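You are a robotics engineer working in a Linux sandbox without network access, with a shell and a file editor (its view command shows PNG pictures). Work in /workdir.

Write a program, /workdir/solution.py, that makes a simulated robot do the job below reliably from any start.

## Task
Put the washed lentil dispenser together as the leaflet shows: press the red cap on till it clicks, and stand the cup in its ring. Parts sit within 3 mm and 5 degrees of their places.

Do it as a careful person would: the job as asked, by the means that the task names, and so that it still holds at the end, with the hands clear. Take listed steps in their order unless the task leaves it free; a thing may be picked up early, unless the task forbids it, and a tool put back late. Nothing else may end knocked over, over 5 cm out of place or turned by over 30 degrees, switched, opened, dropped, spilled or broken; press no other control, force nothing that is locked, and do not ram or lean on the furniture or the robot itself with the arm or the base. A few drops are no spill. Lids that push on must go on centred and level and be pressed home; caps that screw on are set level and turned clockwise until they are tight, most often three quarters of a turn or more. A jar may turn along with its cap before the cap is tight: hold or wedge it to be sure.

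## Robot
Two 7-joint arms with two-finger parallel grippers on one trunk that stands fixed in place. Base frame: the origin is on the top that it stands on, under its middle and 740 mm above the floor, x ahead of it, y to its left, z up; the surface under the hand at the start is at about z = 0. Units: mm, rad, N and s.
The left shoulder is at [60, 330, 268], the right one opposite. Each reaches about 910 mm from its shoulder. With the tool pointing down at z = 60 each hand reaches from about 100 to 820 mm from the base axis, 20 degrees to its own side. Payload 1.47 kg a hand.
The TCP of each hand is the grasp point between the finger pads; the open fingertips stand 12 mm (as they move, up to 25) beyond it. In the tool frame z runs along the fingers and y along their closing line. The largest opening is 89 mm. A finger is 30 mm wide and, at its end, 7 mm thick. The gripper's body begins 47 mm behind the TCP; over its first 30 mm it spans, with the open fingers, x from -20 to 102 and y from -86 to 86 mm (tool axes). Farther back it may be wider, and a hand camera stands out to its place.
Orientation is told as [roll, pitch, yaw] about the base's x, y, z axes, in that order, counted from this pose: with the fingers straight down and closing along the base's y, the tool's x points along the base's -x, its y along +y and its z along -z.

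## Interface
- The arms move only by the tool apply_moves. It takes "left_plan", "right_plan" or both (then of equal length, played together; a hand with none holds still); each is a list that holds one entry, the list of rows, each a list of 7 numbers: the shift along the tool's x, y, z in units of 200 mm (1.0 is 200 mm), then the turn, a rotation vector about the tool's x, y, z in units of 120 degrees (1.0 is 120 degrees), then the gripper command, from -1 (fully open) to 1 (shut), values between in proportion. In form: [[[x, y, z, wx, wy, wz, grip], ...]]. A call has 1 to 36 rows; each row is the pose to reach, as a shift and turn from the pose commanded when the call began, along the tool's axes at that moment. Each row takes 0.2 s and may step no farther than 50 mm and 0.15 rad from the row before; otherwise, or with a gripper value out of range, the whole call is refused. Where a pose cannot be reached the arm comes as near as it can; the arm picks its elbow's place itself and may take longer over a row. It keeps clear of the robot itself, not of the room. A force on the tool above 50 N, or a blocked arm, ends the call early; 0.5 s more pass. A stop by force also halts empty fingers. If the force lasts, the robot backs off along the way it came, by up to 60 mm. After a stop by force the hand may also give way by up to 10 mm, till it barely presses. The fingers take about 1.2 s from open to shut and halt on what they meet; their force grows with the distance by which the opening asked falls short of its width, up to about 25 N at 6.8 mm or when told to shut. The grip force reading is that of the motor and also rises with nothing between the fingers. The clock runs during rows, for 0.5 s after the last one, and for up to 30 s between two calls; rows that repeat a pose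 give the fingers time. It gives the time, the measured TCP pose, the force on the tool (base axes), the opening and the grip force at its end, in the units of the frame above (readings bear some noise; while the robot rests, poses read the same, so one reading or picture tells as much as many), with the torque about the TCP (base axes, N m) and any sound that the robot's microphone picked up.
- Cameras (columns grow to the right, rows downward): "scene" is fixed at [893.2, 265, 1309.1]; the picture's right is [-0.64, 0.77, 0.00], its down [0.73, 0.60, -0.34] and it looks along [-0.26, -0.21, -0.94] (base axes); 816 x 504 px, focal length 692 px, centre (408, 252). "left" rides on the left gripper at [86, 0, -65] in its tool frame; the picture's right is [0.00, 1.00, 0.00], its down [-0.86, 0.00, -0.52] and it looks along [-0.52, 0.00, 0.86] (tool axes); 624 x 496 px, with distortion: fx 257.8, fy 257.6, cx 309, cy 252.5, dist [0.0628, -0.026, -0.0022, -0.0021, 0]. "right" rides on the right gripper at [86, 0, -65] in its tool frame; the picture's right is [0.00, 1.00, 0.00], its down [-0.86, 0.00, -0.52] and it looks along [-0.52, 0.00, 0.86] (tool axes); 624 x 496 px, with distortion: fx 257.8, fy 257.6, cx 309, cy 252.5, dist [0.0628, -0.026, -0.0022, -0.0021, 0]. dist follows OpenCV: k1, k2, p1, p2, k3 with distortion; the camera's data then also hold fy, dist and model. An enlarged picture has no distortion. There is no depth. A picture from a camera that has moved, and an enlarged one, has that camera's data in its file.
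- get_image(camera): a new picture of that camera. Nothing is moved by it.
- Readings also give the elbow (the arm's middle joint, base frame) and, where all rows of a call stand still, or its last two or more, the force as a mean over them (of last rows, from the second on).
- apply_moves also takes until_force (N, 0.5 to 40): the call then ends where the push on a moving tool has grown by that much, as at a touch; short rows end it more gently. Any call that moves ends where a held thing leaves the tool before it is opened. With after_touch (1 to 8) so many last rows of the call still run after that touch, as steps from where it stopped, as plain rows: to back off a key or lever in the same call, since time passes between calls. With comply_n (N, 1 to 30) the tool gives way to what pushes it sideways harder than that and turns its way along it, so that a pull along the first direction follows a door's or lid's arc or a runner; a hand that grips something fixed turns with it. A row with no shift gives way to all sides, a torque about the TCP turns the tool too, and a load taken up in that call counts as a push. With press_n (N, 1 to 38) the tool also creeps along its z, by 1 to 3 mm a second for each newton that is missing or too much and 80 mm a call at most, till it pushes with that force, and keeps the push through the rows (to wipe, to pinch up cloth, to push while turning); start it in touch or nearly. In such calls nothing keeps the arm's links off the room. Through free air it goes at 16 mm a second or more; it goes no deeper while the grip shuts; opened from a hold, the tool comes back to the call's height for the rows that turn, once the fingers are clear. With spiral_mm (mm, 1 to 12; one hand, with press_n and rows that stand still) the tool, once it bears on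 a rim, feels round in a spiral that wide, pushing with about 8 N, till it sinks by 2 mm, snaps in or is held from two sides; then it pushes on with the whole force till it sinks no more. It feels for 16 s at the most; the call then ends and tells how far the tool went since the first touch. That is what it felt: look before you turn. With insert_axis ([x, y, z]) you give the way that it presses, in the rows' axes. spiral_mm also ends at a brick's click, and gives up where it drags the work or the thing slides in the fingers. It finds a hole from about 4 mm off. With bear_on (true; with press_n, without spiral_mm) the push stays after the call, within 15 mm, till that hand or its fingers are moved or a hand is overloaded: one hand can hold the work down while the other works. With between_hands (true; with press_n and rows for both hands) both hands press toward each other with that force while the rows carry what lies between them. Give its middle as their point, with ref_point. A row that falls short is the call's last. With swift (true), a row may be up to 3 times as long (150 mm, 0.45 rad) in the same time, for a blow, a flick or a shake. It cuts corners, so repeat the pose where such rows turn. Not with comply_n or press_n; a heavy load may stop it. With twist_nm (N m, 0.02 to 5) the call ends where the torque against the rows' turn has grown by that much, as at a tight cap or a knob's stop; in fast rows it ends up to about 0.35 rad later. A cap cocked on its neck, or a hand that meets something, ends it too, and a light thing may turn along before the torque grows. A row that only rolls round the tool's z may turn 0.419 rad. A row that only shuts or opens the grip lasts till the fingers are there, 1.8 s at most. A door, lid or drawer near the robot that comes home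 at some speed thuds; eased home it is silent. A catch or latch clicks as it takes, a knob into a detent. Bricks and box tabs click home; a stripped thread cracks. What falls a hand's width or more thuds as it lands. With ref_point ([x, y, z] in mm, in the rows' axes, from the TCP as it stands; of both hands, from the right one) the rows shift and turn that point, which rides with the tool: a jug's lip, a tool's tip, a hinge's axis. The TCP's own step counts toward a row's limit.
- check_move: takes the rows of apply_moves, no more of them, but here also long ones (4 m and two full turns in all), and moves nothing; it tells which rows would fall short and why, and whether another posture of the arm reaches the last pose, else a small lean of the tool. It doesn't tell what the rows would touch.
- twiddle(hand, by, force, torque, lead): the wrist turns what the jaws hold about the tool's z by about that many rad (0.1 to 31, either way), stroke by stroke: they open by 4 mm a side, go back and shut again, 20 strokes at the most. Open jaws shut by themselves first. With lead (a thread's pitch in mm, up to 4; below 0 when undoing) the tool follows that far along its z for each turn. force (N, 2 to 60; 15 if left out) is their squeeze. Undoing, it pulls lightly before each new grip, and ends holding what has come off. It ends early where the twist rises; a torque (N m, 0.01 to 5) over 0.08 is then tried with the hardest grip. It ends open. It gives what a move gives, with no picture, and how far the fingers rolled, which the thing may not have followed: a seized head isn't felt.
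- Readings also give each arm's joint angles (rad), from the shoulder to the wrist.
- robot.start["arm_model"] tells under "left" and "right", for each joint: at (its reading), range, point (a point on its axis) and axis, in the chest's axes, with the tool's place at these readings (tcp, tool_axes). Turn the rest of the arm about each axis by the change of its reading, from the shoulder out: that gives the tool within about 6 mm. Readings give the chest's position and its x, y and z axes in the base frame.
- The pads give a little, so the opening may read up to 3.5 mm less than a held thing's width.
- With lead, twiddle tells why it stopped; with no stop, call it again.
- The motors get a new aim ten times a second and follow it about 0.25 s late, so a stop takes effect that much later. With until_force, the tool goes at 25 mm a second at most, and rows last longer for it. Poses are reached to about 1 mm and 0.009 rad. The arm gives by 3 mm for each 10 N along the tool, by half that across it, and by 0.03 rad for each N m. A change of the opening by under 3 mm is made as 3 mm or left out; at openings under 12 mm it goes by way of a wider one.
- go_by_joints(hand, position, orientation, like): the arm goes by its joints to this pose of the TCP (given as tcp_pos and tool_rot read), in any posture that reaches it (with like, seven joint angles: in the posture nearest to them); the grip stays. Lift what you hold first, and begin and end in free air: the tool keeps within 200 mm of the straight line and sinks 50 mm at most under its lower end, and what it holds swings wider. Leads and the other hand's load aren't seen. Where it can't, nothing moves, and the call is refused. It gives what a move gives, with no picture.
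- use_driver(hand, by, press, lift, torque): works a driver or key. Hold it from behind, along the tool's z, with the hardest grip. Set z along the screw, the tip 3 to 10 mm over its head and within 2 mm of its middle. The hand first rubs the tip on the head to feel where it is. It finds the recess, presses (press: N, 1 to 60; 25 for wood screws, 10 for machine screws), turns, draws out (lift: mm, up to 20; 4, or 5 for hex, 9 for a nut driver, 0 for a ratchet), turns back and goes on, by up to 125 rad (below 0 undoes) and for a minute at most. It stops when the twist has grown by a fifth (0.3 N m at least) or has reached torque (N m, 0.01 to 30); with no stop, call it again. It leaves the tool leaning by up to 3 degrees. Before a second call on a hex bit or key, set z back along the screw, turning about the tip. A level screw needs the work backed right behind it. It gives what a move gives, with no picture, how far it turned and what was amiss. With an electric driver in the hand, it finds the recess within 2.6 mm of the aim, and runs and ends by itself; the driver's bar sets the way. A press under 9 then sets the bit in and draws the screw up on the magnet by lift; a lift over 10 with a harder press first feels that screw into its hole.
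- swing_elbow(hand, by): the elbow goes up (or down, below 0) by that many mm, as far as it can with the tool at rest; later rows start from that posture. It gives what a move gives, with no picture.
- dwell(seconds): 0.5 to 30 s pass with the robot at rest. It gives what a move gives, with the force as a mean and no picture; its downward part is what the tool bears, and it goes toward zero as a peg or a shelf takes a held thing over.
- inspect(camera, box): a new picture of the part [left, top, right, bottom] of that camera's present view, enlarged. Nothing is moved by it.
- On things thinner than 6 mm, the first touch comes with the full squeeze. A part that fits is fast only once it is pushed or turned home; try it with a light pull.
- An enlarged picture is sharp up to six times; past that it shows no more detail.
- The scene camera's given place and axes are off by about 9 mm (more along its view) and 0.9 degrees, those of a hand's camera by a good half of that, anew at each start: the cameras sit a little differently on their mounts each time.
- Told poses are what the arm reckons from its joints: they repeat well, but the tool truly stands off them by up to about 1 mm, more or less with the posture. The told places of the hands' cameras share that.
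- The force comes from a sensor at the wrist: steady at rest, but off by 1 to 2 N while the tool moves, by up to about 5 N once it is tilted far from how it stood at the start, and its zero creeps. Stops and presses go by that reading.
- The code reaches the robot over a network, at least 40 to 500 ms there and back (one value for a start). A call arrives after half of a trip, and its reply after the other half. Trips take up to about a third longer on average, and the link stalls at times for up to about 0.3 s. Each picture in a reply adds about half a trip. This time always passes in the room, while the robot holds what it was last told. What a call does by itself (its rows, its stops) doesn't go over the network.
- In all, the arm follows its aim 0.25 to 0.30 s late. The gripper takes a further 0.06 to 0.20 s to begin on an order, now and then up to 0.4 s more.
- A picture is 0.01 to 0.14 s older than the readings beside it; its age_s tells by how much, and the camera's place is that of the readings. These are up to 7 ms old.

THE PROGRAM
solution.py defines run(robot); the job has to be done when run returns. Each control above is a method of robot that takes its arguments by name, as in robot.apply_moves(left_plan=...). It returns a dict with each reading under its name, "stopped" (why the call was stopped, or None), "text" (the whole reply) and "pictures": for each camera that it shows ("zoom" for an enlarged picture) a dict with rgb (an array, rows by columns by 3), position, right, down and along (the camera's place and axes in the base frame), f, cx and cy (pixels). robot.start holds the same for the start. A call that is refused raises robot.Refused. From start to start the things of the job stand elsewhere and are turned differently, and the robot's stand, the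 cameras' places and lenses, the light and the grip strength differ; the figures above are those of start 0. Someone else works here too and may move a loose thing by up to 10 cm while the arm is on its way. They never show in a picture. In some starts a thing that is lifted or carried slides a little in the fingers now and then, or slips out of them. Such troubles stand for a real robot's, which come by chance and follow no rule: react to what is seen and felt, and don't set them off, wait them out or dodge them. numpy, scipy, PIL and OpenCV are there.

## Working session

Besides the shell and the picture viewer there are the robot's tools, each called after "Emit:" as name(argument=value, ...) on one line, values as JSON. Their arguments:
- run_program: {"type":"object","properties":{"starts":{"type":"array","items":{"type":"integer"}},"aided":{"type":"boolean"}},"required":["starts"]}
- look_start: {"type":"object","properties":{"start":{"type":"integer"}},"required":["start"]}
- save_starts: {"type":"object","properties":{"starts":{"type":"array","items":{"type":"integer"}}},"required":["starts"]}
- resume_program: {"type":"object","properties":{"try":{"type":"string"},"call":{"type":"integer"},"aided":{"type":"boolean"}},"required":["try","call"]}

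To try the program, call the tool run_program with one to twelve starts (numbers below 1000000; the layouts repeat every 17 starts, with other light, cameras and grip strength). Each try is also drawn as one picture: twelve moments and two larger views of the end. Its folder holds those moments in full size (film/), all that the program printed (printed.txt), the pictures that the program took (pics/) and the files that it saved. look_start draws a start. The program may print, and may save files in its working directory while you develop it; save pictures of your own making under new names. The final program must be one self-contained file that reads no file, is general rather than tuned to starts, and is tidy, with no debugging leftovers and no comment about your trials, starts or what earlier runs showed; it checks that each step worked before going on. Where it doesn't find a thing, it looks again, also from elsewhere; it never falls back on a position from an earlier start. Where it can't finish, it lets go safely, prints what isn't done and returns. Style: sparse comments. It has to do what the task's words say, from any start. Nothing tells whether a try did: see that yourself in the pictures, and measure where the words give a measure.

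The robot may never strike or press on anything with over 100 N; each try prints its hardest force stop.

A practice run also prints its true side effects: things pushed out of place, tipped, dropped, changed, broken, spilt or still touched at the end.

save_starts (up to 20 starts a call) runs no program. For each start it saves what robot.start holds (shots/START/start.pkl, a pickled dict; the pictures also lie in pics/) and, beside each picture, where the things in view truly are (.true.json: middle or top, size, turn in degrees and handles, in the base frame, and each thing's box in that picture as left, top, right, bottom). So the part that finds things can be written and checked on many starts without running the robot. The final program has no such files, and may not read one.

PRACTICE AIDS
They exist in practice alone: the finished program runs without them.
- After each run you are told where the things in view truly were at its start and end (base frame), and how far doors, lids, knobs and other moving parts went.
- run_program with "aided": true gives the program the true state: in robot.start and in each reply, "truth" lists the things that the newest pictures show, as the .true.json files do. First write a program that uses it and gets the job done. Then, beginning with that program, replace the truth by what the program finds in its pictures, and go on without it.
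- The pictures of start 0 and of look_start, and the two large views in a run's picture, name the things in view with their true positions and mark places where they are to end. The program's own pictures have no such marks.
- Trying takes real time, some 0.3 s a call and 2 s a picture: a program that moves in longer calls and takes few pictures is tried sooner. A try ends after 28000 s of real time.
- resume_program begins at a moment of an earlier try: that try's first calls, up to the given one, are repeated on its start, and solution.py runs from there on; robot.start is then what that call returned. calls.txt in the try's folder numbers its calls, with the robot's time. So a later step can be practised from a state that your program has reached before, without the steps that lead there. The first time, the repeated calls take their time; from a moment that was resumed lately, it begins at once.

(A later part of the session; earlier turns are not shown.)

```bash
cd /workdir/dev; cat e_arm.py e_arm2.py f_plan.py
```

```text
class World:
    """Where things are believed to be."""

    def __init__(self):
        self.places = {"room": np.eye(4), "unseen": np.eye(4)}

    def room(self, balls, skip=()):
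        """Least distance between each set of balls and the things."""
        flat = balls.reshape(-1, 4)
        room = flat[:, 2] - flat[:, 3]
        for name, T in self.places.items():
            shape = SHAPES[name]
            close = norm(flat[:, :3] - apply(T, shape.centre)) < shape.radius + flat[:, 3] + 40
            if name not in skip and close.any():
                distance = shape.distance(apply(inv(T), flat[close, :3])) - flat[close, 3]
                room[close] = np.minimum(room[close], distance)
        return room.reshape(balls.shape[:-1]).min(-1)


# ---------------------------------------------------------------- arms

TRAVEL_ROOM = 18.0
JOINT_WEIGHTS = np.array([1.0, 1.0, 0.7, 0.7, 0.5, 0.5, 0.25])


def downward(azimuth, pitch=0.0, side=0.0):
    """The hand from above, its camera toward the azimuth and its fingers swung that way by the pitch."""
    return turn(Z, azimuth) @ turn(Y, -pitch) @ turn(X, 180 + side)


class Link:
    """Passes calls to the robot and keeps its latest readings."""

    def __init__(self, robot):
        self.robot, self.reading = robot, dict(robot.start)

    def call(self, control, **arguments):
        try:
            reply = getattr(self.robot, control)(**arguments)
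        except self.robot.Refused as refusal:
            raise Setback(f"{control} was refused: {refusal}")
        self.reading.update(reply)
        return reply


class Arm:
    def __init__(self, link, world, side):
        start = link.reading
        self.link, self.world, self.side, self.other = link, world, side, None
        chest = pose(start["chest position"], rot(rotvec(np.array(start["chest axes"]).T)))
        self.chain = Chain(start["arm_model"][side], chest)
        self.lens = {key: value for key, value in start["pictures"][side].items() if key != "rgb"}
        self.size = np.array(start["pictures"][side]["rgb"].shape[1::-1])
        self.mount = inv(self.T) @ camera_pose(self.lens)
        self.correction = np.eye(4)
        self.opening = OPEN
        self.held, self.hold = None, None
        self.outward = np.sign(self.chain.shoulder[1])

    def read(self, name):
        return np.array(self.link.reading[f"{self.side}_{name}"], float)

    @property
    def T(self):
        return pose(self.read("tcp_pos"), Rotation.from_euler("xyz", self.read("tool_rot")).as_matrix()) @ DOWN

    @property
    def q(self):
        return self.read("joint angles")

    @property
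    def gap(self):
        return float(self.read("finger_gap"))

    @property
    def force(self):
        return self.read("wrist_force")

    def hand(self):
        balls = hand_balls(self.gap)
        return balls if self.held is None else np.r_[balls, load_balls(self.held, self.hold)]

    def balls(self, q=None):
        q = self.q if q is None else q
        base = [(*self.chain.shoulder[:2], z, 80) for z in (70, 170, 270)]
        return np.r_[carried(self.chain.forward(q)[0], self.hand()), self.chain.link_balls(q), base]

    def room(self, q):
        """Least distance of the arm, hand and load from everything else, for each posture."""
        hand = carried(self.chain.forward(q)[0], self.hand())
        whole = np.concatenate([hand, self.chain.link_balls(q)], -2)
        return np.min([self.world.room(whole), ball_room(whole, self.other.balls()),
                       ball_room(hand, self.balls()[-3:])], axis=0)

    def route(self, goal):
        """Postures that lead to the goal through free space, found on a lazily checked roadmap."""
        ends = np.array([self.q, goal])
        tools, slack = self.chain.forward(ends)[0], np.minimum(self.room(ends) - 2, TRAVEL_ROOM)
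        raised = [self.chain.follow(ends, at(z=rise) @ tools, 6, 200.0)[0] for rise in (50, 110, 190)]
        known = np.concatenate([ends, *raised])
        spread = RNG.dirichlet(np.full(8, 0.3), 150) @ known + RNG.normal(0, 0.3, (150, 7)) - 0.2 * np.eye(7)[1]
        nodes = np.r_[known[2:], spread]
        nodes = np.r_[ends, nodes[(self.chain.margin(nodes) > 0.1) & (self.room(nodes) > TRAVEL_ROOM + 5)]]
        lengths = norm((nodes[:, None] - nodes) * JOINT_WEIGHTS) + 0.2
        checked = set()
        while len(checked) < 500:
            before = dijkstra(lengths, indices=1, return_predecessors=True)[1]
            if before[0] < 0:
                break
            path = [0]
            while path[-1] != 1:
                path.append(before[path[-1]])
            for a, b in zip(path, path[1:]):
                if (a, b) not in checked:
                    checked |= {(a, b), (b, a)}
                    qs = np.linspace(nodes[a], nodes[b], 2 + int(lengths[a, b] / 0.03))
                    needed = (slack + 60 * norm((qs[:, None] - ends) * JOINT_WEIGHTS)).min(1)
                    if (self.room(qs) < np.minimum(needed, TRAVEL_ROOM)).any():
                        lengths[a, b] = lengths[b, a] = 0
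                        break
            else:
                return nodes[path]
        raise Setback(f"no free way for the {self.side} arm")

    def travel(self, goal):
        route = self.route(goal)
        for a, b in zip(route, route[1:]):
            legs = int(np.ceil((np.abs(b - a) / (0.7, 0.7, 0.9, 0.9, 1.2, 1.2, 2.8)).max()))
            for q in np.linspace(a, b, legs + 1)[1:]:
                T = self.chain.forward(q)[0] @ DOWN
                reply = self.link.call("go_by_joints", hand=self.side, position=T[:3, 3].tolist(), like=q.tolist(),
                                       orientation=Rotation.from_matrix(T[:3, :3]).as_euler("xyz").tolist())
                if reply["stopped"]:
                    raise Setback(f"the {self.side} arm was stopped: {reply['stopped']}")

    def visit(self, tools):
        """Goes to the first of these tool poses that is easy to reach."""
        tools = np.array(tools)
        q, miss = self.chain.follow(self.chain.postures(tools), tools[:, None])
        room = self.room(q)
        cost = 0.3 * np.arange(len(tools))[:, None] + 0.3 * norm((q - self.q) * JOINT_WEIGHTS) + self.chain.strain(q)
        cost = np.where((miss < 1) & (room > TRAVEL_ROOM), cost + 20 / room.clip(1, 60), np.inf).ravel()
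        for best in np.argsort(cost)[:3]:
            if np.isfinite(cost[best]):
                return self.travel(q.reshape(-1, 7)[best])
        raise Setback(f"the {self.side} arm cannot get there")

    def park(self):
        home = pose(self.chain.shoulder + (290, 50 * self.outward, 130)) @ downward(0)
        if not near(self.T, home, 20, 10):
            self.visit([home])

    def azimuth(self, point):
        return heading(point - self.chain.shoulder)

    def aimed(self, orientation, point, distance):
        """The tool pose of that orientation from which the camera sees the point clear of the fingers."""
        return pose(point) @ orientation @ pose(-apply(self.mount, distance * unit((0, -0.2, 1))))

    def look(self, points):
        """An enlarged picture that holds these points."""
        local = apply(inv(self.T @ self.mount @ self.correction), points)
        flat = np.clip(local[:, :2] / np.maximum(local[:, 2:], 1), -1.3, 1.3)
        squares = (flat ** 2).sum(1, keepdims=True)
        k1, k2 = self.lens.get("dist", (0, 0))[:2]
        pixels = self.lens["f"] * flat * (1 + k1 * squares + k2 * squares ** 2) + (self.lens["cx"], self.lens["cy"])
        low, high = np.clip(pixels.min(0), 0, self.size), np.clip(pixels.max(0), 0, self.size)
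        half = np.clip(((high - low) / self.size).max(), 1 / 7, 0.95) * self.size / 2
        middle = np.clip((low + high) / 2, half, self.size - half)
        reply = self.link.call("inspect", camera=self.side, box=[*map(float, middle - half), *map(float, middle + half)])
        balls = hand_balls(self.gap)
        return View(reply["pictures"]["zoom"], self.correction, carried(self.T, balls[balls[:, 2] > -60]))

    def assess(self, paths, hands, skip):
        """A cost and the postures for each path of straight tool moves; the cost is infinite where it can't be done."""
        costs, postures = np.full(len(paths), np.inf), np.zeros((*paths.shape[:2], 7))
        live = np.flatnonzero((paths[:, :, 2, 2] < -0.25).all(1)
                              & (norm(apply(paths, -150 * Z) - self.chain.shoulder) < 790).all(1))
        if not len(live):
            return costs, postures
        dense = np.concatenate(np.linspace(paths[live, :-1], paths[live, 1:], 4), axis=1)
        room = self.world.room(carried(dense, hands[live, None]), skip).min(1)
        live, room = live[room > 0.6], room[room > 0.6]
        if not len(live):
            return costs, postures
        q, track, cost = self.chain.postures(paths[live, 0]), [], 0
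        for k in range(paths.shape[1]):
            q, miss = self.chain.follow(q, paths[live, k, None], 4)
            links = self.chain.link_balls(q)
            free = np.minimum(self.world.room(links), ball_room(links, self.other.parked))
            swing = np.abs(q - track[-1]).max(-1) if track else 0 * miss
            possible = (miss < 0.3) & (free > 10) & (swing < 0.9)
            cost = np.maximum(cost, np.where(possible, self.chain.strain(q) + 10 / free.clip(1, 50), np.inf))
            track.append(q)
        costs[live] = cost.min(1) + 1.5 / room.clip(1, 10) + 1.5 * (1 + paths[live, 0, 2, 2])
        postures[live] = np.stack(track, 2)[np.arange(len(live)), cost.argmin(1)]
        return costs, postures

    def rows(self, poses):
        grip = 1 - 2 * self.opening / OPEN
        local = inv(self.T) @ np.array(poses)
        turns = rotvec(local[:, :3, :3]) / np.radians(120)
        return [np.c_[local[:, :3, 3] / 200, turns, np.full(len(local), grip)].tolist()]

    def play(self, poses, **options):
        return self.link.call("apply_moves", **{f"{self.side}_plan": self.rows(poses)}, **options)["stopped"]

    def move(self, goal, step=30.0, **options):
        """A straight move; tells why it stopped, if it did."""
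        while True:
            poses = between(self.T, goal, step)
            stopped = self.play(poses[:36], **options)
            if stopped or len(poses) <= 36:
                return stopped

    def glide(self, goal, step=30.0, **options):
        stopped = self.move(goal, step, **options)
        if stopped or not near(self.T, goal, 5, 2):
            raise Setback(f"the {self.side} hand fell short: {stopped}")

    def settle(self, goal):
        for _ in range(3):
            if not near(self.T, goal, 0.2, 0.15):
                self.glide(goal, 10)

    def grip(self, opening):
        if opening != self.opening:
            self.opening = opening
            self.play([self.T])

    def rest(self):
        self.link.call("dwell", seconds=0.5)

    def rise(self):
        """Goes straight up until there is room to travel."""
        for _ in range(4):
            goal = at(z=35) @ self.T
            if self.room(self.q[None])[0] > TRAVEL_ROOM or self.chain.follow(self.q, goal, 4)[1] > 1:
                return
            self.move(goal)


# ---------------------------------------------------------------- choosing grips and ways

Way = namedtuple("Way", "cost arm grip tools postures turn offsets")
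LIFT = at(z=70)


def cheapest(ways):
    return min(ways, key=lambda way: way.cost, default=None)


def closing_hand(grip):
    return np.r_[hand_balls(grip.opening), hand_balls(grip.width + 1)[:32], hand_balls(grip.width + 1)[38:70]]


def rate(arm, options, skip):
    """The possible ones among options of a grip, tool poses, a turn of the part, its offsets and a cost."""
    if not options:
        return []
    hands = {id(option[0]): option[0] for option in options}
    hands = {key: closing_hand(grip) for key, grip in hands.items()}
    paths = np.array([option[1] for option in options])
    costs, postures = arm.assess(paths, np.array([hands[id(option[0])] for option in options]), skip)
    return [Way(cost + extra, arm, grip, path, q, S, offsets)
            for (grip, _, S, offsets, extra), cost, path, q in zip(options, costs, paths, postures) if cost < np.inf]


def ways_to_take(arm, name, places, grips):
    """Ways to come down on the part at each of these places and lift it; backward, they set it down."""
    options = []
    for T, grip, S in product(places, grips, SEATS[name].turns):
        G = T @ S @ grip.T
        if G[2, 2] < -0.25:
            options.append((grip, [G @ BACK_OFF, G, LIFT @ G], T @ S, None, grip.cost))
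    return rate(arm, options, [name])


def ways_to_fit(arm, name, seat, grips, fitted):
    """Ways to bring the part to its seat and draw the hand back."""
    options = []
    for k, offsets in enumerate(WAYS_IN[name]):
        stops = np.array([seat @ pose(offset) for offset in [*offsets, (0, 0, 0)]])
        swept = load_balls(name, np.concatenate(np.linspace(stops[:-1], stops[1:], 5)))
        if arm.world.room(swept, [name, "stand", "left board", "right board", *fitted]).min() > 4:
            for grip, S in product(grips, SEATS[name].turns):
                tools = stops @ S @ grip.T
                if tools[0, 2, 2] < -0.25:
                    extra = 1.5 * k if name == "tray" else 0.1 * k
                    options.append((grip, [*tools, tools[-1] @ BACK_OFF], S, offsets, extra))
    return rate(arm, options, [name])


def finger_on(seat, orientation):
    """The tool pose of that orientation whose shut fingertips touch the middle of a face toward the seat's +x."""
    corners = np.array(list(product((-14, 14), (-6.5, 6.5), [fingertip(0) - 1])))
    depth = apply(orientation, corners)[:, 0]
    touching = corners[depth < depth.min() + 2].mean(0)
    return seat @ at(apply(orientation, touching)[0] - depth.min() + 1, 0, 0) @ orientation @ pose(-touching)


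def ways_to_back(arm, face):
    """Ways to set the shut fingers behind the knob's face."""
    options, shut = [], Grip(None, 0, 0, 0)
    for lean, side, roll in product((12, 25, 40, 55), range(-60, 61, 20), range(0, 360, 90)):
        orientation = turn(X, side) @ turn(Y, lean) @ downward(roll)
        tools = [finger_on(face @ at(*offset), orientation) for offset in ((30, 0, 55), (18, 0, 0), (0, 0, 0))]
        options.append((shut, tools, orientation, None, 0.3 * (roll == 180)))
    return rate(arm, options, ["axle", "cap"])


def with_backing(way, backings):
    """The cheapest backing way that keeps clear of this way's arm, and the cost of the two."""
    def body(one, k):
        return np.r_[carried(one.tools[k], hand_balls(one.grip.opening)), one.arm.chain.link_balls(one.postures[k])]

    if not backings:
        return np.inf, None
    own = np.concatenate([body(way, k)[::1 if k == 2 else 2] for k in range(len(way.tools))])
    room = ball_room(np.array([np.r_[body(backing, 0), body(backing, 2)] for backing in backings]), own)
    costs = np.where(room > 6, np.array([backing.cost for backing in backings]) + 25 / room.clip(1, 40), np.inf)
    return way.cost + costs.min(), backings[costs.argmin()]


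def free_places(world, name, count=160):
    """Level places, on a board or on the bare table, where the part could be set down with room round it."""
    shape, places = SHAPES[name], []
    foot = -shape.corners[:, 2].min()
    attitude = {"wheel": at(z=20.7) @ turn(X, 45), "axle": at(z=18.5) @ turn(Y, -13.5)}.get(name, at(z=foot))
    boards = [other for other in world.places if "board" in other]
    for _ in range(4000):
        spot = np.array([RNG.uniform(360, 610), RNG.uniform(-400, 400), 5])
        inside = min([SHAPES[board].distance(apply(inv(world.places[board]), np.r_[spot[:2], 0] + 4.5 * Z))
                      for board in boards], default=np.inf)
        edge = min([np.abs(np.abs(apply(inv(world.places[board]), spot)[:2]) - (135, 140)).min() if inside < 0
                    else inside for board in boards], default=np.inf)
        room = world.room(np.array([[*spot[:2], 40, 0], [*spot[:2], 14, 0]]) + 1000 * 0, [name, *boards], floor=False)
        if edge > shape.radius * 0.8 + 15 and room > shape.radius + 25:
            T = at(*spot[:2], 9 * (inside < 0)) @ turn(Z, RNG.uniform(0, 360))
            places.append(T @ at(*-shape.centre[:2]) @ attitude)
            if len(places) == count:
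                break
    return places
```

```bash
cd /workdir/dev; cat fake.py data.py x_collect.py t_find.py t_cal.py mont.py; ls ../runs ../view ../shots
```

```text
import pickle,json,numpy as np,sys
sys.path.insert(0,'/workdir')
import solution as S
from solution import *
np.set_printoptions(suppress=True,precision=2,linewidth=170)
def truth_of(st):
    th={}
    for c in('scene','left','right'):
        for t in json.load(open(f'/workdir/shots/{st}/pics/000_{c}.true.json'))['things']: th[t['name']]=t
    return th
class Fake:
    class Refused(Exception): pass
    def __init__(s,st):
        s.start=pickle.load(open(f'/workdir/shots/{st}/start.pkl','rb'));s.start['truth']=list(truth_of(st).values())
        s.r=dict(s.start);chest=pose(s.r['chest position'],np.array(s.r['chest axes']).T)
        s.c={n:Chain(s.r['arm_model'][n],chest) for n in('left','right')};s.calls=0
    def set(s,n,q):
        T=s.c[n].forward(np.array(q))[0]@DOWN
        s.r[n+'_joint angles']=list(q);s.r[n+'_tcp_pos']=T[:3,3];s.r[n+'_tool_rot']=Rotation.from_matrix(T[:3,:3]).as_euler('xyz')
    def go_by_joints(s,hand,position,orientation,like): s.calls+=1;s.set(hand,like);return s.r
    def dwell(s,seconds): return s.r
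    def inspect(s,camera,box): return {**s.r,'pictures':{'zoom':s.start['pictures'][camera]}}
if __name__=='__main__':
    import os;os.chdir('/tmp')
    for st in map(int,sys.argv[1:]): f=Fake(st);S.run(f);print('calls',f.calls)
import pickle,glob,re,time,sys,json,os
exec(''.join(open('/workdir/dev/'+f).read() for f in('a_geom.py','b_models.py','c_view.py','c_vision.py','d_kin.py','e_arm.py') if os.path.exists('/workdir/dev/'+f)))
np.set_printoptions(suppress=True,precision=2,linewidth=170)
NAMES={'stand':'dispenser stand','tray':'drip tray','housing':'wheel housing','wheel':'paddle wheel','axle':'knob axle','cap':'axle cap','hopper':'lentil hopper','sieve':'stone sieve','lid':'hopper lid','cup':'portion cup','leaflet':'dispenser leaflet','left board':'wheel board','right board':'hopper board','basket':'clothes basket'}
RUNS={int(re.search(r'start(\d+)',f)[1]):f for f in glob.glob('/workdir/runs/009*/data.pkl')+glob.glob('/workdir/runs/010*/data.pkl')}
def load(st):
    d=pickle.load(open(RUNS[st],'rb'));V={}
    for o in d['out']: V[o['side'],o['tag']]=View(o['pic'],np.eye(4),o['hand']);V[o['side'],o['tag']].pic=o['pic']
    return V,d['truth']
def true_pose(n,truth):
    t=truth[NAMES[n]];yaw=t['yaw']+{'wheel':90,'cap':-90}.get(n,0)
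    return pose(t['centre'])@turn(Z,yaw)@pose(-SHAPES[n].centre)
def overlay(v,items,scale=1):
    im=np.ascontiguousarray((v.rgb[...,::-1]*255).astype(np.uint8))
    for n,T in items:
        P,D,ok=SHAPES[n].outline(apply(inv(T),v.eye));P=apply(T,P)
        for u in v.project(P[ok&v.shows(P)]): cv2.circle(im,tuple(int(q) for q in u*8),9,(255,0,255),-1,cv2.LINE_AA,3)
    return cv2.resize(im,None,fx=scale,fy=scale,interpolation=cv2.INTER_AREA)
def sheet(ims,cols,out='/workdir/view/m.png'):
    ims=list(ims)
    while len(ims)%cols: ims.append(ims[0]*0)
    cv2.imwrite(out,np.vstack([np.hstack(ims[i:i+cols]) for i in range(0,len(ims),cols)]))

import pickle, time
def run(robot):
    link=Link(robot);world=World();L,R=Arm(link,world,'left'),Arm(link,world,'right');L.other,R.other=R,L
    out=[];truth={}
    def note(r=None):
        for t in link.reading.get('truth',[]) or []: truth[t['name']]=t
    note()
    def snap(arm,tag,pts):
        v=arm.look(np.array(pts));note();out.append(dict(tag=tag,side=arm.side,T=arm.T,hand=v.hand,pic={**link.reading['pictures']['zoom']}))
    def cube(c,r): return np.array(c)+r*np.r_[np.eye(3),-np.eye(3)]
    def rest(): link.call('dwell',seconds=0.5)
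    t0=time.time()
    L.park()
    for arm in(R,L):
        c=np.array([530,290*arm.outward,20.])
        for k,side in enumerate((-17,17)):
            arm.visit([arm.aimed(downward(0,p,side*arm.outward),c,520) for p in(31,36)]);rest()
            snap(arm,'wide%d'%k,c+square(230,350,0))
            for n,t in list(truth.items()):
                if 'shirt' in n or 'size' not in t or 'truck' in n or abs(t['centre'][1])>570 or t['centre'][2]<0 or 'board' in n or 'leaflet' in n or 'basket' in n or t['centre'][1]*arm.outward<0 or 'stand' in n: continue
                snap(arm,n+'%d'%k,cube(np.array(t['centre'])+RNG.normal(0,5,3),np.linalg.norm(t['size'])/2+20))
        s=np.array(truth['dispenser stand']['centre']);az=arm.azimuth(s)
        for k,(a,p,sd) in enumerate(((0,40,0),(100,0,0),(0,5,22),(-100,0,0))):
            arm.visit([arm.aimed(downward(az+a+da,p,sd),s,d) for d in(330,380) for da in(0,15,-15)]);rest()
            snap(arm,'cal%d'%k,cube(s,135))
        if arm is R:
            for tag,c,r in(('leaflet',np.array([190,0,130.]),270),('basket',np.array([305,-600,80.]),200)):
                arm.visit([arm.aimed(downward(a,p,0),c,d) for d in(500,450) for p in((-15,0) if tag=="leaflet" else (10,20)) for a in(0,-30,30,60,-60)]);rest()
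                snap(arm,tag,cube(c,r))
        arm.park()
    pickle.dump(dict(out=out,truth=truth),open('data.pkl','wb'));print('done',link.reading['clock'],time.time()-t0)
from data import *
cal=pickle.load(open('cal.pkl','rb'))
SYM={'housing':(Z,2),'wheel':None,'hopper':(Z,2),'sieve':(Z,2),'lid':(Z,4),'left board':(Z,2),'right board':(Z,2),'basket':(Z,2)}
def err(n,T,tr):
    if NAMES[n] not in tr: return ''
    t=tr[NAMES[n]];c=apply(T,SHAPES[n].centre);yaw=heading(T[:3,0])-t['yaw']-{'wheel':90,'cap':-90}.get(n,0);f=KINDS[n].folds;yaw=(yaw+180/f)%(360/f)-180/f
    tl=angle(T[:3,2],Z)-t['tilt'] if n not in('wheel','axle','cap') else 0
    d=c-t['centre'];d[2]*=n!='left board'
    return (norm(d),yaw,tl)
res={};bad=[]
only=sys.argv[1].split(',') if len(sys.argv)>1 and sys.argv[1]!='all' else None
for st in sorted(RUNS) if len(sys.argv)<3 else map(int,sys.argv[2:]):
    V,tr=load(st)
    for (s,_),v in V.items(): v.T=v.told@cal[st,s]
    places={'stand':true_pose('stand',tr)}
    for n in('leaflet','basket','sieve','wheel','cup','cap','tray','axle','lid','housing','hopper','left board','right board'):
        if NAMES[n] not in tr: continue
        if only and n not in only: places[n]=true_pose(n,tr);continue
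        t0=time.time();side='left' if tr[NAMES[n]]['centre'][1]>0 else 'right'
        wide=[V[side,'wide0'],V[side,'wide1']] if n not in('leaflet','basket') else [V['right',n]]
        zoom=[V[side,NAMES[n]+'1']] if (side,NAMES[n]+'1') in V else []
        spots=colour_spots(n,wide,places);c=np.array(tr[NAMES[n]]['centre'])
        if n in('leaflet','basket'): spots=[np.array([190,0,0] if n=='leaflet' else [305,-590,0])]
        rank=[round(norm((s-c)[:2])) for s in spots]
        if not spots: print(st,n,'no spot');continue
        k=int(np.argmin(rank));span={'cup':42,'axle':42,'leaflet':100,'basket':70,'left board':70,'right board':70}.get(n,.3*KINDS[n].patch)
        views=wide+zoom
        ms=[fit(n,T,views,places,max(4,SHAPES[n].radius/25),6 if 'board' not in n and n not in('leaflet','basket') else(.2,.2,2)) for T in sweep(n,resting_poses(n),spots[k],span,views)]
        ms.sort(key=lambda m:-m.quality);m=ms[0];places[n]=m.T;e=err(n,m.T,tr)
        other=[x.quality for x in ms if not near(x.T,m.T,2,5)]
        res.setdefault(n,[]).append((m.quality,other[0] if other else 0,*e,k,rank[k],time.time()-t0))
        if e[0]>3.5 or abs(e[1])>3 or abs(e[2])>3 or k>0: print(st,n,'q %.2f'%m.quality,np.array(e),rank);bad.append(overlay(views[-1],[(n,m.T)],.5))
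for n,r in res.items(): r=np.abs(r);print('%-12s'%n,'q',r[:,0].min().round(2),np.median(r[:,0]).round(2),'lead',(r[:,0]-r[:,1]).min().round(2),'med',np.median(r[:,2:],0),'max',r[:,6].max())
if bad: sheet(bad[:20],5)
from data import *
from scipy.optimize import least_squares
def solve_mount(views,matches):
    roots=[np.linalg.cholesky(inv(inv(m.information+np.eye(6)*1e-3)+np.diag([.1]*3+[2e-6]*3))).T for m in matches]
    seen=[inv(v.T)@m.T for v,m in zip(views,matches)]
    def res(x):
        C=nudged(np.eye(4),x[:6]);S=nudged(matches[0].T,x[6:])
        return np.concatenate([r@difference(v.told@C@s,S) for v,s,r in zip(views,seen,roots)]+[x[:6]/[4,4,8,.01,.01,.01]])
    r=least_squares(res,np.zeros(12),x_scale=[1,1,1,.003,.003,.003]*2)
    return nudged(np.eye(4),r.x[:6]),nudged(matches[0].T,r.x[6:]),r
out={}
for st in sorted(RUNS):
    V,tr=load(st);T0=true_pose('stand',tr)
    for side in('left','right'):
        t=time.time();vs=[V[side,'cal%d'%k] for k in range(4)];T=T0
        ms=[fit('stand',T,[v],{},7,1.5) for v in vs];C,T,r=solve_mount(vs,ms);q0=[m.quality for m in ms]
        for v in vs: v.T=v.told@C
        ms=[fit('stand',T,[v],{},3,1) for v in vs];C,T,r=solve_mount(vs,ms)
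        e=difference(T0,T);print(st,side,np.array(q0),r.x[:3].round(1),np.degrees(r.x[3:6]),'err',e[:3].round(1),np.degrees(e[3:]),'cost %.1f'%r.cost,'%.1fs'%(time.time()-t));out[st,side]=C
pickle.dump(out,open('cal.pkl','wb'))
import sys
from PIL import Image, ImageDraw
def mont(files,out,cols=2,scale=1.0):
    ims=[Image.open(f).convert('RGB') for f in files]
    w=int(max(i.width for i in ims)*scale);h=int(max(i.height for i in ims)*scale)
    rows=(len(ims)+cols-1)//cols
    M=Image.new('RGB',(w*cols,h*rows))
    for k,i in enumerate(ims):
        i=i.resize((int(i.width*scale),int(i.height*scale)),Image.LANCZOS)
        ImageDraw.Draw(i).text((3,3),files[k][-40:],fill=(255,255,0))
        M.paste(i,((k%cols)*w,(k//cols)*h))
    M.save(out)
if __name__=='__main__':
    mont(sys.argv[4:],sys.argv[1],int(sys.argv[2]),float(sys.argv[3]))
../runs:
002_start1
003_start0
004_start0
005_start0
006_start7
007_start0
008_start0
009_start0
010_start1
010_start10
010_start11
010_start12
010_start13
010_start16
010_start3
010_start4
010_start5
010_start7
010_start8
010_start9

../shots:
0
1
10
11
12
13
14
15
16
2
3
4
5
6
7
8
9

../view:
m.png
m2.png
m3.png
```

View /workdir/start0/pics/000_scene.png

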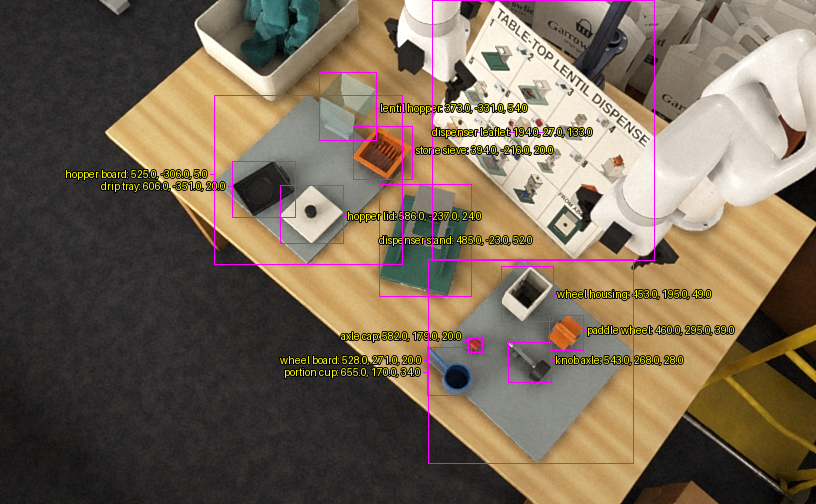

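```bash
cd /workdir; ls runs/009_start0 runs/009_start0/pics | head -80; cat runs/009_start0/calls.txt | head -20; cat shots/0/pics/000_scene.true.json | head -c 3000
```

```text
runs/009_start0:
calls.txt
data.pkl
film
film.png
pics
printed.txt
solution.py

runs/009_start0/pics:
000_left.json
000_left.png
000_right.json
000_right.png
000_scene.json
000_scene.png
006_zoom.json
006_zoom.png
007_zoom.json
007_zoom.png
008_zoom.json
008_zoom.png
009_zoom.json
009_zoom.png
010_zoom.json
010_zoom.png
014_zoom.json
014_zoom.png
015_zoom.json
015_zoom.png
016_zoom.json
016_zoom.png
017_zoom.json
017_zoom.png
018_zoom.json
018_zoom.png
021_zoom.json
021_zoom.png
026_zoom.json
026_zoom.png
030_zoom.json
030_zoom.png
034_zoom.json
034_zoom.png
037_zoom.json
037_zoom.png
042_zoom.json
042_zoom.png
047_zoom.json
047_zoom.png
048_zoom.json
048_zoom.png
049_zoom.json
049_zoom.png
050_zoom.json
050_zoom.png
051_zoom.json
051_zoom.png
052_zoom.json
052_zoom.png
056_zoom.json
056_zoom.png
057_zoom.json
057_zoom.png
058_zoom.json
058_zoom.png
059_zoom.json
059_zoom.png
060_zoom.json
060_zoom.png
061_zoom.json
061_zoom.png
066_zoom.json
066_zoom.png
071_zoom.json
071_zoom.png
074_zoom.json
074_zoom.png
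078_zoom.json
078_zoom.png
1 2.5 s go_by_joints
2 4.9 s go_by_joints
3 8.3 s go_by_joints
4 9.4 s dwell
5 9.5 s inspect
6 9.7 s inspect
7 9.9 s inspect
8 10.0 s inspect
9 10.2 s inspect
10 12.5 s go_by_joints
11 13.6 s dwell
12 13.7 s inspect
13 13.9 s inspect
14 14.1 s inspect
15 14.2 s inspect
16 14.4 s inspect
17 16.3 s go_by_joints
18 17.4 s dwell
19 17.5 s inspect
20 19.8 s go_by_joints
{"time_s": 0.0, "things": [{"name": "dispenser stand", "centre": [485.0, -23.0, 52.0], "size": [140.0, 185.0, 103.0], "yaw": 115.0, "tilt": 0, "foot_top_z": [0.0, 103.0], "box": [379, 184, 471, 296]}, {"name": "drip tray", "centre": [606.0, -351.0, 20.0], "size": [82.0, 104.0, 22.0], "yaw": -104.0, "tilt": 0, "foot_top_z": [9.0, 31.0], "box": [232, 161, 295, 217]}, {"name": "wheel housing", "centre": [453.0, 195.0, 49.0], "size": [54.0, 70.0, 80.0], "yaw": 87.0, "tilt": 0, "foot_top_z": [9.0, 89.0], "box": [501, 266, 553, 321]}, {"name": "paddle wheel", "centre": [460.0, 295.0, 39.0], "size": [56.0, 56.0, 46.0], "yaw": -3.0, "tilt": 90, "foot_top_z": [8.0, 71.0], "box": [549, 315, 583, 350]}, {"name": "knob axle", "centre": [543.0, 268.0, 28.0], "size": [38.0, 38.0, 88.0], "yaw": 88.0, "tilt": 90, "foot_top_z": [9.0, 47.0], "box": [508, 342, 551, 382]}, {"name": "lentil hopper", "centre": [373.0, -331.0, 54.0], "size": [84.0, 84.0, 92.0], "yaw": -80.0, "tilt": 11, "foot_top_z": [-1.0, 108.0], "box": [319, 72, 376, 140]}, {"name": "stone sieve", "centre": [394.0, -216.0, 20.0], "size": [88.0, 88.0, 21.0], "yaw": -84.0, "tilt": 0, "foot_top_z": [9.0, 30.0], "box": [353, 126, 412, 179]}, {"name": "hopper lid", "centre": [586.0, -237.0, 24.0], "size": [90.0, 90.0, 30.0], "yaw": 89.0, "tilt": 0, "foot_top_z": [9.0, 39.0], "box": [280, 185, 343, 243]}, {"name": "portion cup", "centre": [655.0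, 170.0, 34.0], "size": [50.0, 100.0, 50.0], "yaw": -6.0, "tilt": 0, "foot_top_z": [9.0, 59.0], "box": [427, 347, 471, 395]}, {"name": "axle cap", "centre": [582.0, 179.0, 20.0], "size": [22.0, 22.0, 18.0], "yaw": 178.0, "tilt": 90, "foot_top_z": [8.0, 32.0], "box": [468, 338, 482, 352]}, {"name": "wheel board", "centre": [528.0, 271.0, 20.0], "size": [270.0, 280.0, 40.0], "yaw": 87.0, "tilt": 0, "foot_top_z": [0.0, 40.0], "box": [428, 259, 633, 463]}, {"name": "dispenser leaflet", "centre": [194.0, 27.0, 133.0], "size": [420.0, 193.0, 265.0], "yaw": 82.0, "tilt": 0, "foot_top_z": [0.0, 265.0], "box": [432, 0, 654, 260]}, {"name": "hopper board", "centre": [525.0, -306.0, 5.0], "size": [270.0, 280.0, 9.0], "yaw": 89.0, "tilt": 0, "foot_top_z": [0.0, 9.0], "box": [214, 95, 402, 264]}]}
```

```bash
cd /workdir; ls runs/00[2-8]*/pics | head -150 | tr '\n' ' '; python dev/mont.py view/m.png 2 1.0 runs/009_start0/pics/037_zoom.png runs/009_start0/pics/021_zoom.png runs/009_start0/pics/047_zoom.png runs/009_start0/pics/048_zoom.png
```

```text
runs/002_start1/pics: 000_left.json 000_left.png 000_right.json 000_right.png 000_scene.json 000_scene.png 001_zoom.json 001_zoom.png 002_zoom.json 002_zoom.png 003_zoom.json 003_zoom.png 004_zoom.json 004_zoom.png 005_zoom.json 005_zoom.png 006_zoom.json 006_zoom.png 007_zoom.json 007_zoom.png 008_zoom.json 008_zoom.png 009_zoom.json 009_zoom.png 010_zoom.json 010_zoom.png  runs/003_start0/pics: 000_left.json 000_left.png 000_right.json 000_right.png 000_scene.json 000_scene.png 003_zoom.json 003_zoom.png 006_zoom.json 006_zoom.png 008_zoom.json 008_zoom.png 011_zoom.json 011_zoom.png 013_zoom.json 013_zoom.png 016_zoom.json 016_zoom.png 018_zoom.json 018_zoom.png 021_zoom.json 021_zoom.png 023_zoom.json 023_zoom.png 026_zoom.json 026_zoom.png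 028_zoom.json 028_zoom.png 030_zoom.json 030_zoom.png 033_zoom.json 033_zoom.png 036_zoom.json 036_zoom.png 038_zoom.json 038_zoom.png 041_zoom.json 041_zoom.png 043_zoom.json 043_zoom.png 045_zoom.json 045_zoom.png 048_zoom.json 048_zoom.png 050_zoom.json 050_zoom.png  runs/004_start0/pics: 000_left.json 000_left.png 000_right.json 000_right.png 000_scene.json 000_scene.png 003_zoom.json 003_zoom.png 006_zoom.json 006_zoom.png 008_zoom.json 008_zoom.png 011_zoom.json 011_zoom.png 013_zoom.json 013_zoom.png 016_zoom.json 016_zoom.png 018_zoom.json 018_zoom.png 021_zoom.json 021_zoom.png 023_zoom.json 023_zoom.png 025_zoom.json 025_zoom.png 028_zoom.json 028_zoom.png 030_zoom.json 030_zoom.png 032_zoom.json 032_zoom.png 035_zoom.json 035_zoom.png 037_zoom.json 037_zoom.png 040_zoom.json 040_zoom.png 042_zoom.json 042_zoom.png 044_zoom.json 044_zoom.png 048_zoom.json 048_zoom.png 050_zoom.json 050_zoom.png 053_zoom.json 053_zoom.png 057_zoom.json 057_zoom.png 058_zoom.json 058_zoom.png 059_zoom.json 059_zoom.png 060_left.json 060_left.png  runs/005_start0/pics: 000_left.json 000_left.png 000_right.json 000_right.png 000_scene.json 000_scene.png 005_zoom.json 005_zoom.png 006_right.json 006_right.png 010_zoom.json 010_zoom.png 011_right.json 011_right.png 016_zoom.json 
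```

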